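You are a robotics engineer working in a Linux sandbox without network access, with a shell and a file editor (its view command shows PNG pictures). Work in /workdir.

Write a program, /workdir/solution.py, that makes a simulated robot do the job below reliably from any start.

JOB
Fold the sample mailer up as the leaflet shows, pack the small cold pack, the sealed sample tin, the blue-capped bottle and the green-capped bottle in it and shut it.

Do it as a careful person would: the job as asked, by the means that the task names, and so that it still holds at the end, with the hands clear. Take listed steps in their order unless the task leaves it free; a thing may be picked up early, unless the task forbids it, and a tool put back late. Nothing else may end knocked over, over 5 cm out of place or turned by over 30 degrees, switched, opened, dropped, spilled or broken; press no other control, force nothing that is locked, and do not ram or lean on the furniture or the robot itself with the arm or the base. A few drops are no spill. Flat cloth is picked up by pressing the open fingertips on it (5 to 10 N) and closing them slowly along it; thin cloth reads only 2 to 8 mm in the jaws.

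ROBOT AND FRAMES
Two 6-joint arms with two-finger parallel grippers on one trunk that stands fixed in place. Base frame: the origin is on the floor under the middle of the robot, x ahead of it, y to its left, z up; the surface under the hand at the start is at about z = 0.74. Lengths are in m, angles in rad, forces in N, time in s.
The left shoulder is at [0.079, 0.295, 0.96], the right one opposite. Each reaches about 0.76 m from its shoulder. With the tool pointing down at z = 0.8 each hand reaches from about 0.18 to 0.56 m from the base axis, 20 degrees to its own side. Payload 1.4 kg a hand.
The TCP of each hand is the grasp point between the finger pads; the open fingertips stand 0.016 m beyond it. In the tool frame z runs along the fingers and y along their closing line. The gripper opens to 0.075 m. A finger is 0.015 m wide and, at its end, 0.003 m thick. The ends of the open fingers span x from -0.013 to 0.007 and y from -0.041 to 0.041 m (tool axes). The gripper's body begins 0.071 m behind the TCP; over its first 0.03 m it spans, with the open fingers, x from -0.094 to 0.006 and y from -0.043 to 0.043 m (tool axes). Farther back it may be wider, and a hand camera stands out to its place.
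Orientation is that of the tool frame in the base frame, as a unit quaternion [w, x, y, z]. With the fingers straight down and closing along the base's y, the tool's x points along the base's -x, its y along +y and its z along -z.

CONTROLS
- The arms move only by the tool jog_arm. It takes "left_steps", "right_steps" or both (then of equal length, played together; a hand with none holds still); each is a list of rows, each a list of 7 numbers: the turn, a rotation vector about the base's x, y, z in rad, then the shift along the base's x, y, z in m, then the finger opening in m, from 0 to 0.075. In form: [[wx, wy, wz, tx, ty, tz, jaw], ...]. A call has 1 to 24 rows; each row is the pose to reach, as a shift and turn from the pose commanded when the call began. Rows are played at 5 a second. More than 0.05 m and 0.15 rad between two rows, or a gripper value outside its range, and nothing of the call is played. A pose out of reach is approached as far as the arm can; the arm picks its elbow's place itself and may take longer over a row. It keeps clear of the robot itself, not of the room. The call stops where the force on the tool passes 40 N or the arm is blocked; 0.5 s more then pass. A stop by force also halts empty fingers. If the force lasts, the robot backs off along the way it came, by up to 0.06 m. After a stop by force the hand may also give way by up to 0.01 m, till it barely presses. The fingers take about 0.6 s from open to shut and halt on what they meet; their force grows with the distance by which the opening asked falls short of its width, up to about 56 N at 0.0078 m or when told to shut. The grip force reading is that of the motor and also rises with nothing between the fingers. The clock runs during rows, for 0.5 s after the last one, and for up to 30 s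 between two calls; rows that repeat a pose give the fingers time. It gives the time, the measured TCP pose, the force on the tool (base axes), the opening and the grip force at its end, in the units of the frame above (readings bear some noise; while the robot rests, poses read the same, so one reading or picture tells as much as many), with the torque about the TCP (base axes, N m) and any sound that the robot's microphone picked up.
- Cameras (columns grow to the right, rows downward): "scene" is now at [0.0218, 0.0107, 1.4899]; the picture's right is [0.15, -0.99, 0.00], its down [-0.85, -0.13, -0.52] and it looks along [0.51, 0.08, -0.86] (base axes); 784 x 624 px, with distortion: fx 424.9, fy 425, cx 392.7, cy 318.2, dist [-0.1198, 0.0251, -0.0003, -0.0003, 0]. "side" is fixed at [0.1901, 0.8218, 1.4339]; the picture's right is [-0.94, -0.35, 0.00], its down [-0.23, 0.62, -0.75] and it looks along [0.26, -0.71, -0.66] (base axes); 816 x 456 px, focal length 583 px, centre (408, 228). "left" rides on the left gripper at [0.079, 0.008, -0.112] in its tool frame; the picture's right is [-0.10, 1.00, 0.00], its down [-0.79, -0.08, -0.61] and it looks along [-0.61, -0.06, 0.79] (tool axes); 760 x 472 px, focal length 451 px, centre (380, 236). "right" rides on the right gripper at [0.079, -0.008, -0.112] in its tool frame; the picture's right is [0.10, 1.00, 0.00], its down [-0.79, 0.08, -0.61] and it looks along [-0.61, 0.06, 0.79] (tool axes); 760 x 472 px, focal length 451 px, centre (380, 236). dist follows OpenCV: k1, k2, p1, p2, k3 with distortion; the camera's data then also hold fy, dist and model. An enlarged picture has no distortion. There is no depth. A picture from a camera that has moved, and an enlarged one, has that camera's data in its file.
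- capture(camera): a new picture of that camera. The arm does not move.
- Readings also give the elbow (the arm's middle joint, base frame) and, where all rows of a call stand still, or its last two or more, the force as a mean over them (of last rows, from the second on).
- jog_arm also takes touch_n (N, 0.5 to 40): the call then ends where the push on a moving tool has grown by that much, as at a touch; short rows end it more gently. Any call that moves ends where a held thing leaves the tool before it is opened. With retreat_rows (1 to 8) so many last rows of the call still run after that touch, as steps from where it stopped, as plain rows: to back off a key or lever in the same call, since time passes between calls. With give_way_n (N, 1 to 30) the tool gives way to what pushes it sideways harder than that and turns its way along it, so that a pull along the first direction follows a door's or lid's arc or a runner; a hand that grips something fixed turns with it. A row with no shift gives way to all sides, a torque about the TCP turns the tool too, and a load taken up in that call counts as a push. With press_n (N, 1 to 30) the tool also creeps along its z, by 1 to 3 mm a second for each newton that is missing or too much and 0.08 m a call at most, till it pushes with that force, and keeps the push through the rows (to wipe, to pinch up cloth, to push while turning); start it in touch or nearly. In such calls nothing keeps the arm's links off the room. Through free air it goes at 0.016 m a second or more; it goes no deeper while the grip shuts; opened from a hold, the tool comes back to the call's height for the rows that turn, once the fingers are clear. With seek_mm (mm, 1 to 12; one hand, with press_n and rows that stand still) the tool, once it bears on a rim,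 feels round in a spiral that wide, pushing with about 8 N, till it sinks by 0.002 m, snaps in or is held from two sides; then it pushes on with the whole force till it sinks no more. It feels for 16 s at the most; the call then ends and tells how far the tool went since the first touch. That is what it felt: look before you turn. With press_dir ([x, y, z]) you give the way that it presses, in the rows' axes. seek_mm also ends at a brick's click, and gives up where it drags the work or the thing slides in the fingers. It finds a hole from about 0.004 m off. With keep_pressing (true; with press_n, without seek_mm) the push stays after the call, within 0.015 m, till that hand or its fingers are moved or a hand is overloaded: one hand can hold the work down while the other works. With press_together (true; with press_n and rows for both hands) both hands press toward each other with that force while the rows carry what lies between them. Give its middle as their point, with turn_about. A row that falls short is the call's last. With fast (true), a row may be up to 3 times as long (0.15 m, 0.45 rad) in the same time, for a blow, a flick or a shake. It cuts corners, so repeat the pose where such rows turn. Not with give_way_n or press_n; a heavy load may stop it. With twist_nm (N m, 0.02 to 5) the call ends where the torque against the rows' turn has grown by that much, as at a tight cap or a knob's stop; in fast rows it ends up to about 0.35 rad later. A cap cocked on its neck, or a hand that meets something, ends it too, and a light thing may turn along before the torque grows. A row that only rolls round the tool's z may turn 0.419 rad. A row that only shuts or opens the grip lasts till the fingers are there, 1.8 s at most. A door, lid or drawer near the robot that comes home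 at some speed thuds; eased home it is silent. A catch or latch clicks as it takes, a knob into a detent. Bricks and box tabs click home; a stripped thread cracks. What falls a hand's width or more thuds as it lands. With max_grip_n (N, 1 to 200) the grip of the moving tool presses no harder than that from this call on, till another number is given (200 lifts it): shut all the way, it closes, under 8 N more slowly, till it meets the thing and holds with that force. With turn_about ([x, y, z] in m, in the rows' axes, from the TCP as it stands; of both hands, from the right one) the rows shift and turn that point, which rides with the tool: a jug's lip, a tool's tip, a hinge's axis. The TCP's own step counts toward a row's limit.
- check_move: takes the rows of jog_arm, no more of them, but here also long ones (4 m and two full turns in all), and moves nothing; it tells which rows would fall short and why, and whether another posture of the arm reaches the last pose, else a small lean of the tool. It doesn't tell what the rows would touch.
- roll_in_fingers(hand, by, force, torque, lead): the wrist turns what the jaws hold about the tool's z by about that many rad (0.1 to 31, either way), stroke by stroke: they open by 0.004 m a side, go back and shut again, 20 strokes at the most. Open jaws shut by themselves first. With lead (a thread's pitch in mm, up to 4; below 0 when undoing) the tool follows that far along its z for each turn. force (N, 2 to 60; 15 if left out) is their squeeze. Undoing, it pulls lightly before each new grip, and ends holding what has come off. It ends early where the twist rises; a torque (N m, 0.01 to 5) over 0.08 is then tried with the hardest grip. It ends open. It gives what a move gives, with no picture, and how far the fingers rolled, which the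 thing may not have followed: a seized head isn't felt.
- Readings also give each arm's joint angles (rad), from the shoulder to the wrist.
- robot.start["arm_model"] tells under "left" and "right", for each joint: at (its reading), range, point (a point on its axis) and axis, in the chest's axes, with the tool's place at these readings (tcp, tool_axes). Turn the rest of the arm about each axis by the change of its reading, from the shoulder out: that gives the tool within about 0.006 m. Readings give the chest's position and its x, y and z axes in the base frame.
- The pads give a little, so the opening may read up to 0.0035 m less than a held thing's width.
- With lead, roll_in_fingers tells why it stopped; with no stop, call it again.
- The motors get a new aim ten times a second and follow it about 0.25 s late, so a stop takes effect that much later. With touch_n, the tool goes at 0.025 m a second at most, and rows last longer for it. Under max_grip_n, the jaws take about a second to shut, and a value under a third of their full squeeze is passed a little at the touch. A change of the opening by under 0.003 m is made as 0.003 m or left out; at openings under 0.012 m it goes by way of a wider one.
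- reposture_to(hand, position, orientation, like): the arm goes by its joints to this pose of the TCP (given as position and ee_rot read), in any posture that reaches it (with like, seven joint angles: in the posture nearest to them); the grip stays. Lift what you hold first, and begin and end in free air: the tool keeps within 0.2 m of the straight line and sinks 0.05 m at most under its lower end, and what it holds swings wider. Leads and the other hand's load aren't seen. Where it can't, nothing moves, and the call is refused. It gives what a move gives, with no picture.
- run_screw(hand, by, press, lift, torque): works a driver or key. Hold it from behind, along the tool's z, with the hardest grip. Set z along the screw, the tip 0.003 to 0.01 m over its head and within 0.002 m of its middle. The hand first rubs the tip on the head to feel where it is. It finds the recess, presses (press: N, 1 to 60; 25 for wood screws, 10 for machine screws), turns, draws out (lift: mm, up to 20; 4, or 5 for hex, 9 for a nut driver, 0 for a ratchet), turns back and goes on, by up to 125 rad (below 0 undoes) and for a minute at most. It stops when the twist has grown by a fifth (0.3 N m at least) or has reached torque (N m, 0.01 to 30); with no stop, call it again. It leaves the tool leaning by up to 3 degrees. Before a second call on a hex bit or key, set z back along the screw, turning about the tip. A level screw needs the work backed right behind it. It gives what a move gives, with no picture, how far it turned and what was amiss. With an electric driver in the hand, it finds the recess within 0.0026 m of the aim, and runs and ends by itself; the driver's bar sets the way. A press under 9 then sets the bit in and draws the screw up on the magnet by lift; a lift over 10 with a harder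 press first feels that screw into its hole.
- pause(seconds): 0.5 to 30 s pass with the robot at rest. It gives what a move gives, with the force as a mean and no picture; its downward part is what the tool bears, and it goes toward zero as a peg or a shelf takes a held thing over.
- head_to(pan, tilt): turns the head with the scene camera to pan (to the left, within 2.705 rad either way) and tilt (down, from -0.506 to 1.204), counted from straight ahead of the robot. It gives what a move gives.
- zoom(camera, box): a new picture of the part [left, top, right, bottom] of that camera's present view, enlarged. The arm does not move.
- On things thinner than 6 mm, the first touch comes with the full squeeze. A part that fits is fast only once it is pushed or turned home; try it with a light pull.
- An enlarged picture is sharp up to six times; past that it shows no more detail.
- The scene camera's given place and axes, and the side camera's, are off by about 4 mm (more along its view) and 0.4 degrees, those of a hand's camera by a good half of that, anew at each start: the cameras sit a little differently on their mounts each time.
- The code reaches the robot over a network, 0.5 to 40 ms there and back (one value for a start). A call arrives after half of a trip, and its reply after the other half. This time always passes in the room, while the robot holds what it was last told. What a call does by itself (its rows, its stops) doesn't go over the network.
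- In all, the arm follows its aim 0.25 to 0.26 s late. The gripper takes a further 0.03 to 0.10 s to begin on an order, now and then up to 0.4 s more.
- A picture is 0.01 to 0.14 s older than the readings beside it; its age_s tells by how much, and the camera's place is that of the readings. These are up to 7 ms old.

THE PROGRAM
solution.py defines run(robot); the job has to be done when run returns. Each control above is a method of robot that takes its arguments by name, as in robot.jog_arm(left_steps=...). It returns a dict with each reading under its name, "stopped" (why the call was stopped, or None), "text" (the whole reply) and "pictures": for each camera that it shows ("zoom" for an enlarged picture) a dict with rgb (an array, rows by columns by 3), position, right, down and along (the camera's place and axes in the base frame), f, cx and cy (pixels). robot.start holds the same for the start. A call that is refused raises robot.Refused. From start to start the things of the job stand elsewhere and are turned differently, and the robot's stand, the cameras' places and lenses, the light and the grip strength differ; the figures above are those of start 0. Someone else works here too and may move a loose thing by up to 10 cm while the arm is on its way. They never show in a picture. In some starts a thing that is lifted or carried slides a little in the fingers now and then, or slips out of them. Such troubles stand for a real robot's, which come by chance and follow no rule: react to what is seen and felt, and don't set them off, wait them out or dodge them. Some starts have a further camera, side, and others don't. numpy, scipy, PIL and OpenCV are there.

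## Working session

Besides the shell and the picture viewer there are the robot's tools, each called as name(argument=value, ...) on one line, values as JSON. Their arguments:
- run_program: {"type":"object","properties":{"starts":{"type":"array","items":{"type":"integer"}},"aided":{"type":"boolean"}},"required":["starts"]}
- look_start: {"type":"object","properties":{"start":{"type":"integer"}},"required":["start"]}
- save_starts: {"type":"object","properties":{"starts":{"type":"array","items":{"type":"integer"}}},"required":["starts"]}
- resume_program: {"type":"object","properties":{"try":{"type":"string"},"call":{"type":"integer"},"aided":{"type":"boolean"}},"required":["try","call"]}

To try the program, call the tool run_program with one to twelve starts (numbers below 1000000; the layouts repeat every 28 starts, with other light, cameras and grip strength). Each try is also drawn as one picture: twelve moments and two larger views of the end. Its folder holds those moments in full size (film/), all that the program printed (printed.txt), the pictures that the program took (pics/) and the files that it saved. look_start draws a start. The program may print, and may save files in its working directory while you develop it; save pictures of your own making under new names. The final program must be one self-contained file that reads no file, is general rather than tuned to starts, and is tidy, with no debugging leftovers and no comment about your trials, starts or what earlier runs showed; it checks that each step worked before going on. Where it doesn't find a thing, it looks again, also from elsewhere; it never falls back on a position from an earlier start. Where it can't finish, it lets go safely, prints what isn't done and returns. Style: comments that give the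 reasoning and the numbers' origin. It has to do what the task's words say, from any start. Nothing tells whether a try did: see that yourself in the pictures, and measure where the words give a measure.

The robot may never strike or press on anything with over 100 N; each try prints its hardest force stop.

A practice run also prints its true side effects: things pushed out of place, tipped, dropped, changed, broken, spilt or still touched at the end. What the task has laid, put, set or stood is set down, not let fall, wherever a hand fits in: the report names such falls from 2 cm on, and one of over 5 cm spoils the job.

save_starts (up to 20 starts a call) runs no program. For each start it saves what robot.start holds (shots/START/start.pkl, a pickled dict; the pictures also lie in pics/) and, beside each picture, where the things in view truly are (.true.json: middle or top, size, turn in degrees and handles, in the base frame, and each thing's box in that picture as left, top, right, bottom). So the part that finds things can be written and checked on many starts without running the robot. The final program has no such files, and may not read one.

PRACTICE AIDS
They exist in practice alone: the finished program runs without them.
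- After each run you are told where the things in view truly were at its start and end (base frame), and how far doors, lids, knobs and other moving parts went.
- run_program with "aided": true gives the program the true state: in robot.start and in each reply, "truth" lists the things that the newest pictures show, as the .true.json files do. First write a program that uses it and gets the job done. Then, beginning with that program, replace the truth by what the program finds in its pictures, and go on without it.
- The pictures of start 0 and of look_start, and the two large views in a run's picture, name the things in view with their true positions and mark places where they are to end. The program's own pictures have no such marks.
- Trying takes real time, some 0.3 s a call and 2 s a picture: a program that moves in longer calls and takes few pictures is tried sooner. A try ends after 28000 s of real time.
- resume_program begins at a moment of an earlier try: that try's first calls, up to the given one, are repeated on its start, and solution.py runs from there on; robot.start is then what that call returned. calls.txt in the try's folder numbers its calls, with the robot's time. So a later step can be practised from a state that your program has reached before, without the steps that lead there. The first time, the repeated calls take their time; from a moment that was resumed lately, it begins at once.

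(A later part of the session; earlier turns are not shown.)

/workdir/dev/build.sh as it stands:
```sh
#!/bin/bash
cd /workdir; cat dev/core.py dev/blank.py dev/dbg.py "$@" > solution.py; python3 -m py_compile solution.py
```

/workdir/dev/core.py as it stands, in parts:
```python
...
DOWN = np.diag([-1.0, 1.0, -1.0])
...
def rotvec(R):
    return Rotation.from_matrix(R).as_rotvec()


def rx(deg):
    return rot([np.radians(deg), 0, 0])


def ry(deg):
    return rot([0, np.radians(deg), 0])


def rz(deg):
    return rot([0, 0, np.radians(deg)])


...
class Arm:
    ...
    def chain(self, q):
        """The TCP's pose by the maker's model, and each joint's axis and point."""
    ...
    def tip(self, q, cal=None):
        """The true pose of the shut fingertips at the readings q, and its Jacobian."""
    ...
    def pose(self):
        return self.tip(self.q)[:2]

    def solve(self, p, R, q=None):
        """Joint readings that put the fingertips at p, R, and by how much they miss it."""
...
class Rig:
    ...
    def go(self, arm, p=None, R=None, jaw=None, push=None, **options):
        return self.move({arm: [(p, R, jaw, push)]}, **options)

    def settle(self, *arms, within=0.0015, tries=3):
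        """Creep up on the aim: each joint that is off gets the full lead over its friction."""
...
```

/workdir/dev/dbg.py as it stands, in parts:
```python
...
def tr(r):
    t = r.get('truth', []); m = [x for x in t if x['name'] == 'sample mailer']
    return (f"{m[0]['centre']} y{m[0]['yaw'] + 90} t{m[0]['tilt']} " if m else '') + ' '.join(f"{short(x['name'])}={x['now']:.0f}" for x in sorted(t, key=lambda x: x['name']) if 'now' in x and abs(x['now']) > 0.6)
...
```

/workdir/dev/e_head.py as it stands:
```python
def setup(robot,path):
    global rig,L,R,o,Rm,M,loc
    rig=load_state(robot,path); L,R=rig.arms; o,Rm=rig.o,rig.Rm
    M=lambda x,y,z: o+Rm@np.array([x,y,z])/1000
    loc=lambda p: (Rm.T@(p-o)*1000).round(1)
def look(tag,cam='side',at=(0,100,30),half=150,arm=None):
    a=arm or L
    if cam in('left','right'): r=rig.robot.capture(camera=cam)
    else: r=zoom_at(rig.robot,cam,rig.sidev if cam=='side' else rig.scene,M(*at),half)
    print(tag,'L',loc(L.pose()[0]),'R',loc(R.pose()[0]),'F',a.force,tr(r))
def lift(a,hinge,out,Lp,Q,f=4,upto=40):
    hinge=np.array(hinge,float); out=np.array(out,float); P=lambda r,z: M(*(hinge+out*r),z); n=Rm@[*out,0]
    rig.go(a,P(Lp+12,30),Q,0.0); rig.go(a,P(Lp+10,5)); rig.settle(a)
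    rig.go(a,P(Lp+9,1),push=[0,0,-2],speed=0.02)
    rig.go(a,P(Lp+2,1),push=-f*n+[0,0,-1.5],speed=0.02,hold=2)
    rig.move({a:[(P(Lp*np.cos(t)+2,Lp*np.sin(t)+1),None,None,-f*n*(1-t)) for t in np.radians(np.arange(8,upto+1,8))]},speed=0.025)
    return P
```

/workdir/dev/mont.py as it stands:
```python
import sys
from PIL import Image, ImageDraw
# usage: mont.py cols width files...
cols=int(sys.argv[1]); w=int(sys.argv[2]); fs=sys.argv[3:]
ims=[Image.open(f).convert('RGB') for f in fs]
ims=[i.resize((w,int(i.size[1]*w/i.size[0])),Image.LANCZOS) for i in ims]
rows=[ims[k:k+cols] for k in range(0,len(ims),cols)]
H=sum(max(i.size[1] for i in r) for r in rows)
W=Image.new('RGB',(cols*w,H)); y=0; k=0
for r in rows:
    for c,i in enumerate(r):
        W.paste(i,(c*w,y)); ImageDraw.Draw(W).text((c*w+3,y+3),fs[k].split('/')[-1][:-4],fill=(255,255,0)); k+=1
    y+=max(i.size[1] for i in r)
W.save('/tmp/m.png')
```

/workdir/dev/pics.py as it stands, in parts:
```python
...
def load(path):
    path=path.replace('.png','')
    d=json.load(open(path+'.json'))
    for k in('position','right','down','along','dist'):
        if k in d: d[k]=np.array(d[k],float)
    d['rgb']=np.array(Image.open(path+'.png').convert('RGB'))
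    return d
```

View /tmp/m.png

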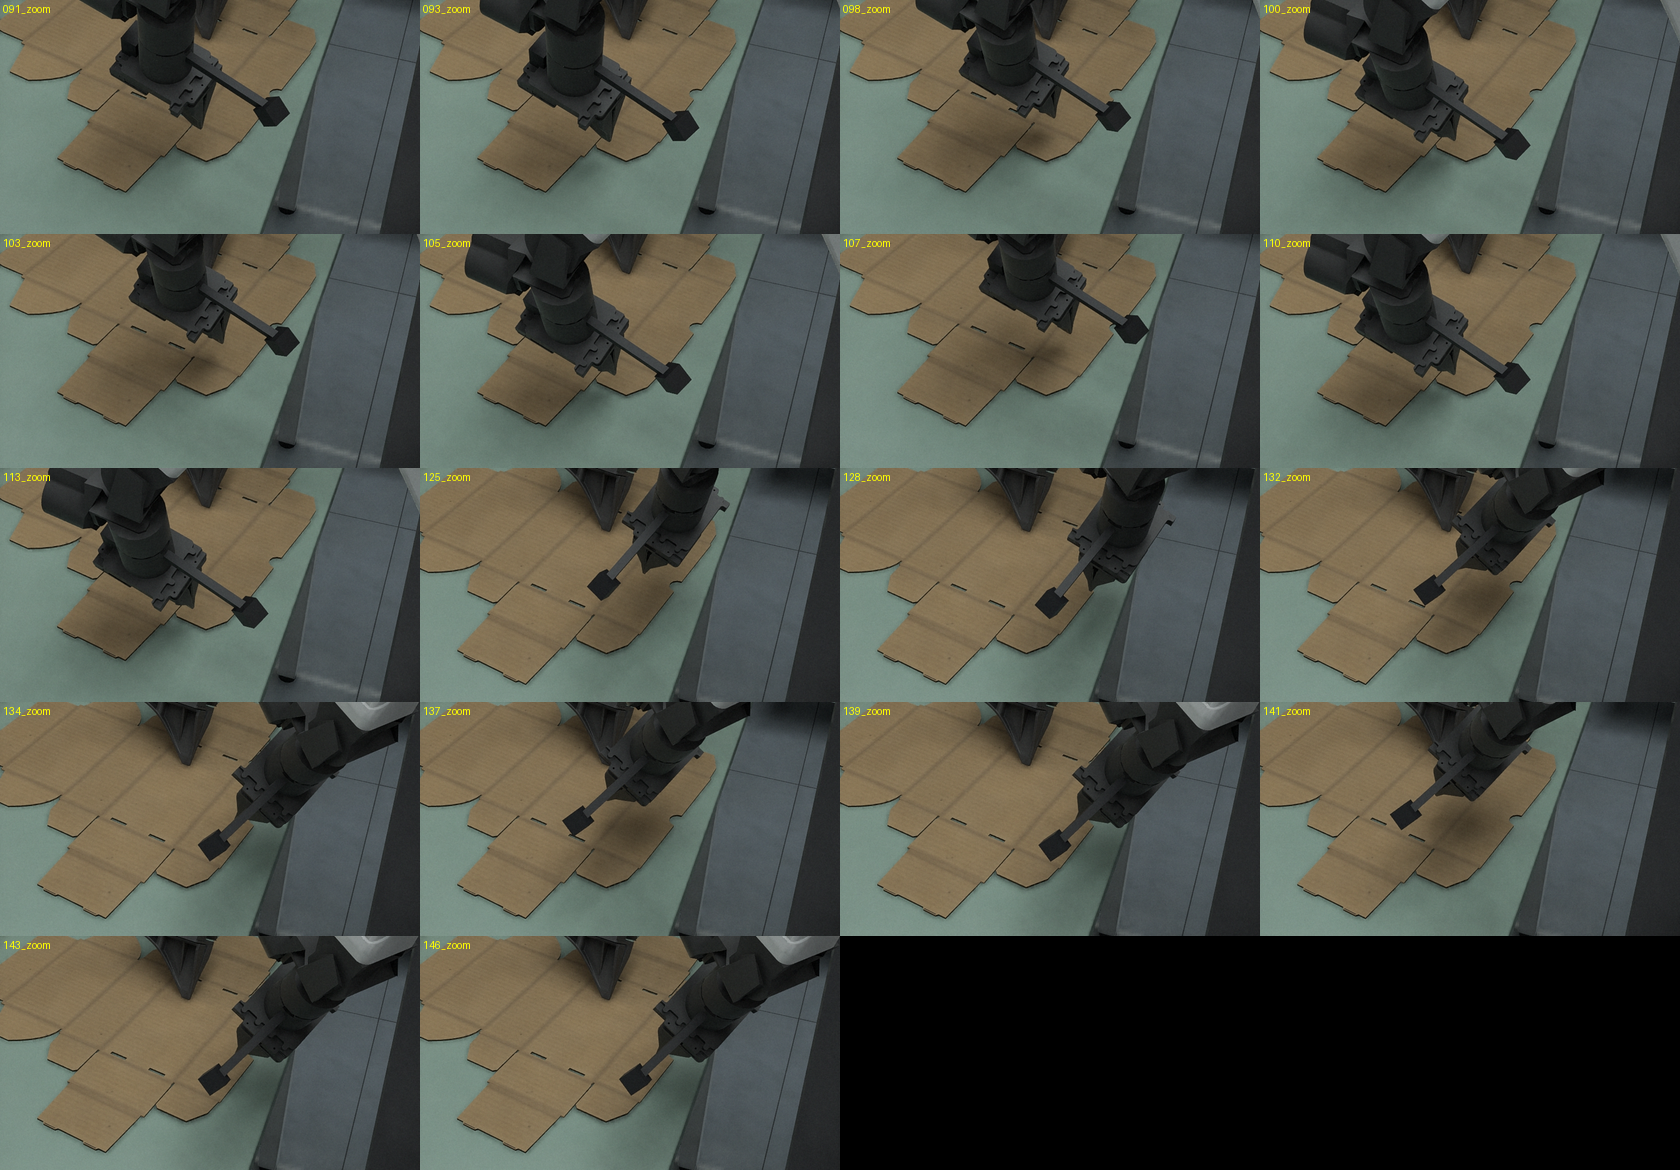

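```bash
cd /workdir; cat >> dev/e_head.py <<'EOF'
def trial(a,hinge,out,Lp,Q,jaw,f,zs=(6,12,20,28),sp=0.02):
    hinge=np.array(hinge,float); out=np.array(out,float); n=Rm@[*out,0]
    sy=np.sign(Q[:,1]@n); oy=np.array([0,sy*(jaw/2 if jaw else -.003),0]); off=Q@oy
    P=lambda r,z: M(*(hinge+out*r),z)-off
    def fin():
        p=loc(a.pose()[0]+a.pose()[1]@oy); return np.array([(p[:2]-hinge)@out,p[2]]).round(1)
    rig.go(a,P(Lp+12,30),Q,jaw); rig.go(a,P(Lp+8,5)); rig.settle(a)
    rig.go(a,P(Lp+7,1),push=[0,0,-2],speed=0.02); log=[fin()]
    rig.go(a,P(Lp,1),push=-f*n+[0,0,-1.5],speed=0.02,hold=2); log.append(fin())
    rig.robot.zoom(camera=a.name,box=[230,60,530,246])
    for z in zs:
        rig.go(a,P(np.sqrt(Lp*Lp-z*z),z),push=-f*n,speed=sp); log.append(fin())
    r=rig.robot.capture(camera=a.name); print(jaw,f,*log,tr(r)[22:],end=' ')
    rig.go(a,P(Lp+15,zs[-1])); r=rig.robot.capture(camera=a.name); print('->',tr(r)[22:])
    rig.go(a,P(Lp+15,55)); rig.go(a,P(Lp-8,55)); rig.go(a,P(Lp-12,35)); rig.go(a,P(Lp-8,3),push=[0,0,-3]); rig.go(a,P(Lp-8,30))
EOF
cat > /tmp/e.py <<'EOF'
def run(robot):
    setup(robot,'/workdir/runs/007_start0/state_cal.pkl')
    rig.go(R,M(20,-40,30),Rm@rx(35)@DOWN,0.0); rig.go(R,M(20,-40,3),push=[0,0,-12])
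    for tilt,jaw,f in((14,0,4),(14,0,8),(14,.06,4),(14,.06,8)):
        trial(L,(-82,100),(0,1),50,Rm@rx(-tilt)@DOWN,jaw,f)
    for tilt,jaw,f in((14,0,4),(14,0,9),(14,.06,4),(14,.06,9)):
        trial(L,(-54,60),(-1,0),65.3,Rm@ry(-tilt)@rx(-8)@rz(-90)@DOWN,jaw,f)
EOF
dev/build.sh dev/e_head.py /tmp/e.py
```

```text
(no output)
```

resume_program(try="runs/007_start0", call=66, aided=true)

```text
start 0: the program ran to its end; ended at 206 s after 145 calls; force stops 1, the hardest at 40 N; side effects: none; picture: runs/011_start0/film.png
truly, at the start (base frame, m): sample mailer middle [0.434, 0.024, 0.741], turned -102.0 degrees; small cold pack middle [0.553, -0.292, 0.749], turned -42.0 degrees; sample mailer inside top [0.438, 0.023, 0.743], turned -102.0 degrees; sealed sample tin middle [0.346, -0.294, 0.751], turned 144.0 degrees; blue-capped bottle middle [0.389, 0.423, 0.753], turned -12.0 degrees; green-capped bottle middle [0.626, 0.329, 0.753], turned -111.0 degrees; sample mailer right front ear middle [0.324, -0.079, 0.741], turned to -0.0 degrees (shut 90.0, open 0.0); sample mailer left front ear middle [0.377, 0.163, 0.741], turned to -0.0 degrees (shut 90.0, open 0.0); sample mailer right outer wall middle [0.405, -0.109, 0.741], turned to -0.0 degrees (shut 90.0, open 0.0); sample mailer right wall top middle [0.397, -0.144, 0.741], turned to 0.0 degrees (shut 90.0, open 0.0); sample mailer right inner wall middle [0.39, -0.179, 0.741], turned to 0.0 degrees (shut 90.0, open 0.0); sample mailer front wall middle [0.35, 0.042, 0.741], turned to 0.0 degrees (shut 90.0, open 0.0); sample mailer left wall top middle [0.47, 0.192, 0.741], turned to 0.0 degrees (shut 90.0, open 0.0); sample mailer left outer wall middle [0.463, 0.157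, 0.741], turned to -0.0 degrees (shut 90.0, open 0.0); sample mailer left inner wall middle [0.478, 0.226, 0.741], turned to 0.0 degrees (shut 90.0, open 0.0); sample mailer right back ear middle [0.49, -0.115, 0.741], turned to 0.0 degrees (shut 90.0, open 0.0)
truly, at the end (base frame, m): sample mailer middle [0.438, 0.025, 0.742], turned -103.0 degrees; small cold pack middle [0.553, -0.292, 0.749], turned -42.0 degrees; sample mailer inside top [0.442, 0.024, 0.743], turned -103.0 degrees; sealed sample tin middle [0.346, -0.294, 0.751], turned 144.0 degrees; blue-capped bottle middle [0.389, 0.423, 0.753], turned -12.0 degrees; green-capped bottle middle [0.626, 0.329, 0.753], turned -111.0 degrees; sample mailer right outer wall middle [0.408, -0.108, 0.742], turned to 0.0 degrees (shut 90.0, open 0.0); sample mailer front wall middle [0.354, 0.044, 0.742], turned to 1.0 degrees (shut 90.0, open 0.0); sample mailer left front ear middle [0.382, 0.164, 0.746], turned to 9.7 degrees (shut 90.0, open 0.0); sample mailer back wall middle [0.522, 0.006, 0.742], turned to 0.0 degrees (shut 90.0, open 0.0); sample mailer right back ear middle [0.493, -0.115, 0.742], turned to 0.1 degrees (shut 90.0, open 0.0); sample mailer right wall top middle [0.4, -0.143, 0.742], turned to -0.0 degrees (shut 90.0, open 0.0); sample mailer right front ear middle [0.327, -0.077, 0.742], turned to 0.0 degrees (shut 90.0, open 0.0); sample mailer left outer wall middle [0.468, 0.158, 0.742], turned to 0.1 degrees (shut 90.0, open 0.0); sample mailer right inner wall middle [0.392, -0.177, 0.742], turned to -0.0 degrees (shut 90.0, open 0.0); sample mailer left wall top middle [0.476, 0.193, 0.742], turned to -0.0 degrees (shut 90.0, open 0.0)
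truly, parts that move: sample mailer right front ear turns from 90 (shut) to 0 (open) degrees: -0 at the start, -0 to -0 on the way, 0 at the end; sample mailer left front ear turns from 90 (shut) to 0 (open) degrees: -0 at the start, -0.1 to 43.9 on the way, 9.7 at the end; sample mailer right outer wall turns from 90 (shut) to 0 (open) degrees: -0 at the start, -0 to 0.1 on the way, 0 at the end; sample mailer right wall top turns from 90 (shut) to 0 (open) degrees: 0 at the start, 0 to 0 on the way, -0 at the end; sample mailer right inner wall turns from 90 (shut) to 0 (open) degrees: 0 at the start, 0 to 0 on the way, -0 at the end; sample mailer front wall turns from 90 (shut) to 0 (open) degrees: 0 at the start, 0 to 1 on the way, 1 at the end; sample mailer left wall top turns from 90 (shut) to 0 (open) degrees: 0 at the start, 0 to 0 on the way, -0 at the end; sample mailer left outer wall turns from 90 (shut) to 0 (open) degrees: -0 at the start, -0 to 0.3 on the way, 0.1 at the end
0 4 [56.7 -0.9] [45.6 -0.2] [45.3  5.4] [30.7 17.1] [27.3 23.9] [23.6 31.6] y-12.0 t0  -> y-12.0 t0 
0 8 [56.6 -0.6] [43.2  0.2] [12.  14.2] [ 9.6 21.8] [ 7.5 28.6] [ 3.6 36.9] y-11.0 t0  -> y-11.0 t0 
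0.06 4 [58.8 -0.8] [43.9 -0. ] [43.7  3.6] [37.1 11. ] [30.5 20.8] [26.2 28.5] y-11.0 t0  -> y-11.0 t0 
0.06 8 [56.3 -0.7] [42.5 -0.2] [40.6  5.6] [39.7 11.7] [35.6 23.1] [27.  34.6] y-10.0 t0 LFE=44 -> y-10.0 t0 LFE=17
0 4 [75.4 -0.2] [63.   0.9] [38.9 19.2] [31.9 27.1] [28.5 36.1] [26.3 43.2] y-12.0 t0 LFE=10 -> y-12.0 t0 LFE=10
0 9 [75.8  0. ] [ 2.4 31.6] [-6.6 46. ] [-8.1 52.7] [-8.  59.2] [-11.5  69.6] y-12.0 t0 LFE=10 -> y-12.0 t0 LFE=10
0.06 4 [76.   0.3] [59.7  0.2] [42.2 14.7] [32.8 23.5] [27.9 32.7] [25.  40.6] y-13.0 t0 FW=1 LFE=10 -> y-13.0 t0 FW=1 LFE=10
0.06 9 [76.3 -0.1] [-0.5 26.2] [-8.4 39.1] [-10.3  45.2] [-11.7  52.9] [-14.4  61. ] y-13.0 t0 FW=1 LFE=10 -> y-13.0 t0 FW=1 LFE=10
  reply: stopped in row 2 (left hand): the force on the tool passed its limit at 40 N (the readings are from after the stop); the commanded pose is now the measured one
  stopped: stopped in row 2 (left hand): the force on the tool passed its limit at 40 N (the readings are from after the stop); the commanded pose is now the measured one
```

```bash
cd /workdir; d=$(ls -d runs/* | tail -1); echo $d; cd $d/pics; python3 /workdir/dev/mont.py 4 420 $(ls *zoom.png | tail -8)
```

```text
runs/011_start0
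```

View /tmp/m.png

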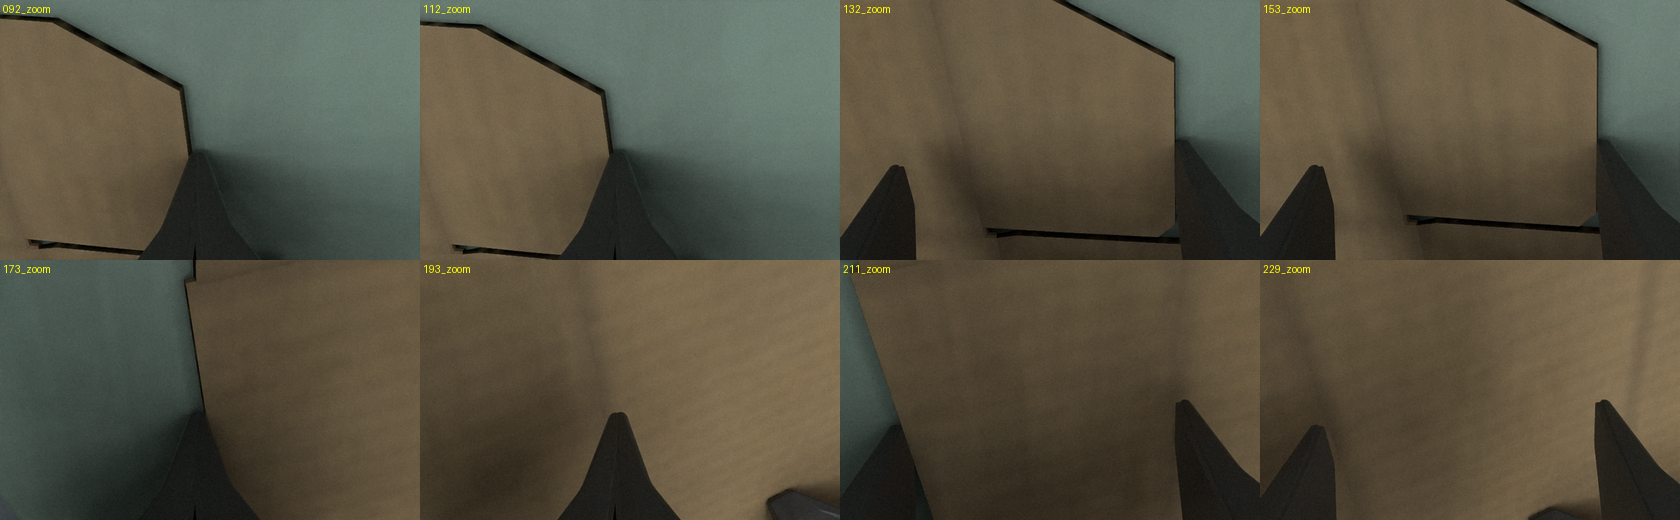

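```bash
cd /workdir; cat > /tmp/e.py <<'EOF'
def run(robot):
    setup(robot,'/workdir/runs/007_start0/state_cal.pkl')
    log=[]; rng=np.random.default_rng(0)
    for p,Q in (([0.36,0.27],DOWN),([0.45,0.33],ry(-25)@DOWN),([0.34,0.3],rx(-25)@rz(-60)@DOWN)):
        rig.go(L,[*p,0.78],Q,0.0); rig.go(L,[*p,0.745]); rig.settle(L)
        for f in ([0,0,-4],[0,0,-10],[0,0,-20],[5,0,-20],[-5,0,-20],[0,5,-20],[0,-5,-20],[0,0,-20],[0,0,-10],[0,0,-3]):
            rig.go(L,[*p,0.740],push=f,hold=3)
            k=Arm('left',robot.start) if 0 else L
            q=L.q.copy()
            # commanded joints by the maker's model
            qc=q.copy()
            for _ in range(20):
                x,Qc,ax,pt=L.chain(qc); J=np.r_[np.cross(ax,x-pt).T,ax.T]
                qc+=np.linalg.solve(J,np.r_[L.cmd[0]-x,rotvec(L.cmd[1]@Qc.T)])
            J=L.tip(q)[2]
            log.append(dict(f=f,q=q,qc=qc,J=J,F=L.force,T=rig.reply['left_torque'],p=L.pose()[0]))
            print(f,((L.pose()[0]-[*p,.74])*1000).round(1),L.force,rig.reply['left_torque'],((qc-q)*1000).round(0))
        rig.go(L,[*p,0.78])
    pickle.dump(log,open('k.pkl','wb'))
EOF
dev/build.sh dev/e_head.py /tmp/e.py
```

```text
(no output)
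```

resume_program(try="runs/007_start0", call=66)

```text
start 0: the program ran to its end; ended at 150 s after 42 calls; force stops 0; side effects: none; picture: runs/012_start0/film.png
truly, at the start (base frame, m): sample mailer middle [0.434, 0.024, 0.741], turned -102.0 degrees; small cold pack middle [0.553, -0.292, 0.749], turned -42.0 degrees; sample mailer inside top [0.438, 0.023, 0.743], turned -102.0 degrees; sealed sample tin middle [0.346, -0.294, 0.751], turned 144.0 degrees; blue-capped bottle middle [0.389, 0.423, 0.753], turned -12.0 degrees; green-capped bottle middle [0.626, 0.329, 0.753], turned -111.0 degrees; sample mailer right front ear middle [0.324, -0.079, 0.741], turned to -0.0 degrees (shut 90.0, open 0.0); sample mailer left front ear middle [0.377, 0.163, 0.741], turned to -0.0 degrees (shut 90.0, open 0.0); sample mailer right outer wall middle [0.405, -0.109, 0.741], turned to -0.0 degrees (shut 90.0, open 0.0); sample mailer right wall top middle [0.397, -0.144, 0.741], turned to 0.0 degrees (shut 90.0, open 0.0); sample mailer right inner wall middle [0.39, -0.179, 0.741], turned to 0.0 degrees (shut 90.0, open 0.0); sample mailer front wall middle [0.35, 0.042, 0.741], turned to 0.0 degrees (shut 90.0, open 0.0); sample mailer left wall top middle [0.47, 0.192, 0.741], turned to 0.0 degrees (shut 90.0, open 0.0); sample mailer left outer wall middle [0.463, 0.157, 0.741], turned to -0.0 degrees (shut 90.0, open 0.0); sample mailer left inner wall middle [0.478, 0.226, 0.741], turned to 0.0 degrees (shut 90.0, open 0.0); sample mailer right back ear middle [0.49, -0.115, 0.741], turned to 0.0 degrees (shut 90.0, open 0.0)
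truly, at the end (base frame, m): sample mailer middle [0.434, 0.024, 0.741], turned -102.0 degrees; small cold pack middle [0.553, -0.292, 0.749], turned -42.0 degrees; sample mailer inside top [0.438, 0.023, 0.743], turned -102.0 degrees; sealed sample tin middle [0.346, -0.294, 0.751], turned 144.0 degrees; blue-capped bottle middle [0.389, 0.423, 0.753], turned -12.0 degrees; green-capped bottle middle [0.626, 0.329, 0.753], turned -111.0 degrees; sample mailer left front ear middle [0.377, 0.163, 0.741], turned to -0.0 degrees (shut 90.0, open 0.0); sample mailer left inner wall middle [0.478, 0.226, 0.741], turned to 0.0 degrees (shut 90.0, open 0.0); sample mailer left wall top middle [0.47, 0.192, 0.741], turned to 0.0 degrees (shut 90.0, open 0.0); sample mailer left outer wall middle [0.463, 0.157, 0.741], turned to -0.0 degrees (shut 90.0, open 0.0); sample mailer right inner wall middle [0.39, -0.179, 0.741], turned to 0.0 degrees (shut 90.0, open 0.0); sample mailer front wall middle [0.35, 0.042, 0.741], turned to 0.0 degrees (shut 90.0, open 0.0); sample mailer left back ear middle [0.543, 0.127, 0.741], turned to 0.0 degrees (shut 90.0, open 0.0); sample mailer right wall top middle [0.397, -0.144, 0.741], turned to 0.0 degrees (shut 90.0, open 0.0); sample mailer right outer wall middle [0.405, -0.109, 0.741], turned to -0.0 degrees (shut 90.0, open 0.0); sample mailer right front ear middle [0.324, -0.079, 0.741], turned to -0.0 degrees (shut 90.0, open 0.0)
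truly, parts that move: sample mailer right front ear turns from 90 (shut) to 0 (open) degrees: -0 at the start, -0 to -0 on the way, -0 at the end; sample mailer left front ear turns from 90 (shut) to 0 (open) degrees: -0 at the start, -0 to -0 on the way, -0 at the end; sample mailer right outer wall turns from 90 (shut) to 0 (open) degrees: -0 at the start, -0 to -0 on the way, -0 at the end; sample mailer right wall top turns from 90 (shut) to 0 (open) degrees: 0 at the start, 0 to 0 on the way, 0 at the end; sample mailer right inner wall turns from 90 (shut) to 0 (open) degrees: 0 at the start, 0 to 0 on the way, 0 at the end; sample mailer front wall turns from 90 (shut) to 0 (open) degrees: 0 at the start, 0 to 0 on the way, 0 at the end; sample mailer left wall top turns from 90 (shut) to 0 (open) degrees: 0 at the start, 0 to 0 on the way, 0 at the end; sample mailer left outer wall turns from 90 (shut) to 0 (open) degrees: -0 at the start, -0 to -0 on the way, -0 at the end
-0.37, -0.04] [  1. 102.  56.  15.  -6.   8.]
[0, 5, -20] [-2.9  3.2 -1.7] [-1.  -4.4 23. ] [-0.06, -0.32, -0.04] [-17.  88.  39. -93.  86. -12.]
[0, -5, -20] [-2.5 -1.4 -1.8] [ 1.4  4.4 21.7] [0.0, -0.31, -0.02] [  17.   86.   35. -111.  -84.   28.]
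[0, 0, -20] [-2.8  0.5 -1.7] [ 0.7 -0.9 22.4] [-0.03, -0.27, -0.04] [  -1.   87.   37. -102.    2.    6.]
[0, 0, -10] [-2.4  0.4 -1.6] [-0.4  0.8 13. ] [0.02, -0.15, -0.03] [ -1.  49.  20. -61.  -2.   6.]
[0, 0, -3] [-2.   0.4 -1.9] [-0.9  1.   5.3] [0.03, -0.1, 0.01] [ -1.  20.   9. -31.  -6.   6.]
[0, 0, -4] [-4.  -0.8  0.8] [-2.2 -0.4  8.8] [0.0, -0.03, 0.02] [-4. 45. 16. -1. -1. -2.]
[0, 0, -10] [-6.2 -1.  -0.2] [-1.9  0.6 18.3] [0.0, -0.06, 0.03] [-4. 74. 31. 39.  1. -3.]
[0, 0, -20] [-11.1  -1.1  -3.4] [-2.5 -0.8 24.9] [0.03, -0.2, 0.05] [ -2. 119.  59. 100.   8.  -3.]
[5, 0, -20] [-5.7 -1.1 -0.1] [-6.9 -0.8 27.6] [0.02, -0.07, -0.02] [ -0. 111.  35. -13.   3.  -3.]
[-5, 0, -20] [-15.5  -2.2  -5.6] [ 1.7 -0.6 25.5] [0.04, -0.32, 0.05] [ -4. 130.  81. 215.  18.  -3.]
[0, 5, -20] [-9.7 -0.1 -1.7] [-2.1 -4.8 25.2] [-0.07, -0.14, 0.0] [-27. 121.  59.  88.  96. -25.]
[0, -5, -20] [-11.6  -5.6  -3.4] [-2.6  4.4 26.3] [0.09, -0.22, 0.04] [ 18. 120.  62. 105. -72.  19.]
[0, 0, -20] [-11.4  -1.5  -3. ] [-2.8 -0.1 26.2] [0.02, -0.18, -0.02] [ -2. 120.  60.  96.  10.  -3.]
[0, 0, -10] [-5.3 -0.9  0.6] [-2.5  0.7 17.9] [0.04, -0.07, -0.02] [-1. 74. 35. 36.  8. -2.]
[0, 0, -3] [-4.8 -0.5  0.1] [-3.7 -1.1 10.6] [0.03, -0.08, 0.0] [ -1.  38.  14. -12.   4.  -2.]
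[0, 0, -4] [ 2.9 -0.2  0.9] [0.2 1.4 6.9] [0.02, -0.04, -0.02] [  1.  32.  10. -19.   8. -10.]
[0, 0, -10] [2.9 1.  0.7] [ 1.4  0.1 14.4] [0.03, -0.01, -0.01] [  3.  53.  21. -37.  30. -13.]
[0, 0, -20] [1.5 1.5 0.4] [ 1.1 -0.1 23.4] [-0.01, -0.05, 0.01] [  3.  88.  37. -69.  66. -21.]
[5, 0, -20] [4.1 2.1 0.2] [-5.5  0.4 24.9] [0.03, -0.03, -0.04] [   3.   73.   14. -191.   52.  -38.]
[-5, 0, -20] [-4.2 -0.8  0.2] [ 3.   0.7 23.7] [-0.01, -0.27, -0.01] [ -1. 101.  59.  43.  80.  -3.]
[0, 5, -20] [ 1.2  3.3 -0. ] [-0.5 -3.7 25.7] [-0.09, -0.14, -0.05] [-13.  84.  35. -88. 151. -32.]
[0, -5, -20] [ 2.  -0.7  0.8] [ 0.4  4.5 24.3] [0.09, -0.13, -0.03] [ 20.  88.  44. -57. -16. -12.]
[0, 0, -20] [1.8 1.6 0.5] [-0.5  0.4 23.9] [0.02, -0.11, 0.02] [  3.  86.  41. -73.  66. -21.]
[0, 0, -10] [3.2 1.  0.9] [ 1.   0.7 14.9] [0.03, -0.06, 0.02] [  3.  51.  25. -41.  30. -13.]
[0, 0, -3] [ 2.9 -0.2  0.4] [0.2 1.1 8.2] [0.02, -0.05, -0.01] [  1.  24.  12. -20.   4.  -7.]
```

```bash
cd /workdir; d=$(ls -d runs/* | tail -1); cat > /tmp/a.py <<EOF
import pickle,numpy as np
np.set_printoptions(precision=3,suppress=True)
log=pickle.load(open('$d/k.pkl','rb'))
e=np.array([l['qc']-l['q'] for l in log]); tau=np.array([-l['J'][:3].T@l['F'] for l in log])
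for j in range(5):
    k=np.polyfit(e[:,j],tau[:,j],1); print(j,k,np.std(tau[:,j]-np.polyval(k,e[:,j])),np.std(tau[:,j]))
EOF
python3 /tmp/a.py
```

```text
0 [78.155  0.085] 0.23162330021055647 0.7175781754895689
1 [77.457  0.077] 0.42296279557944927 2.4609471443840647
2 [81.95   0.189] 0.44576406298413973 1.6349381064042614
3 [10.161 -0.03 ] 0.25472556981799066 0.9327147375326895
4 [10.223  0.089] 0.11554251758805827 0.48082843016740806
```

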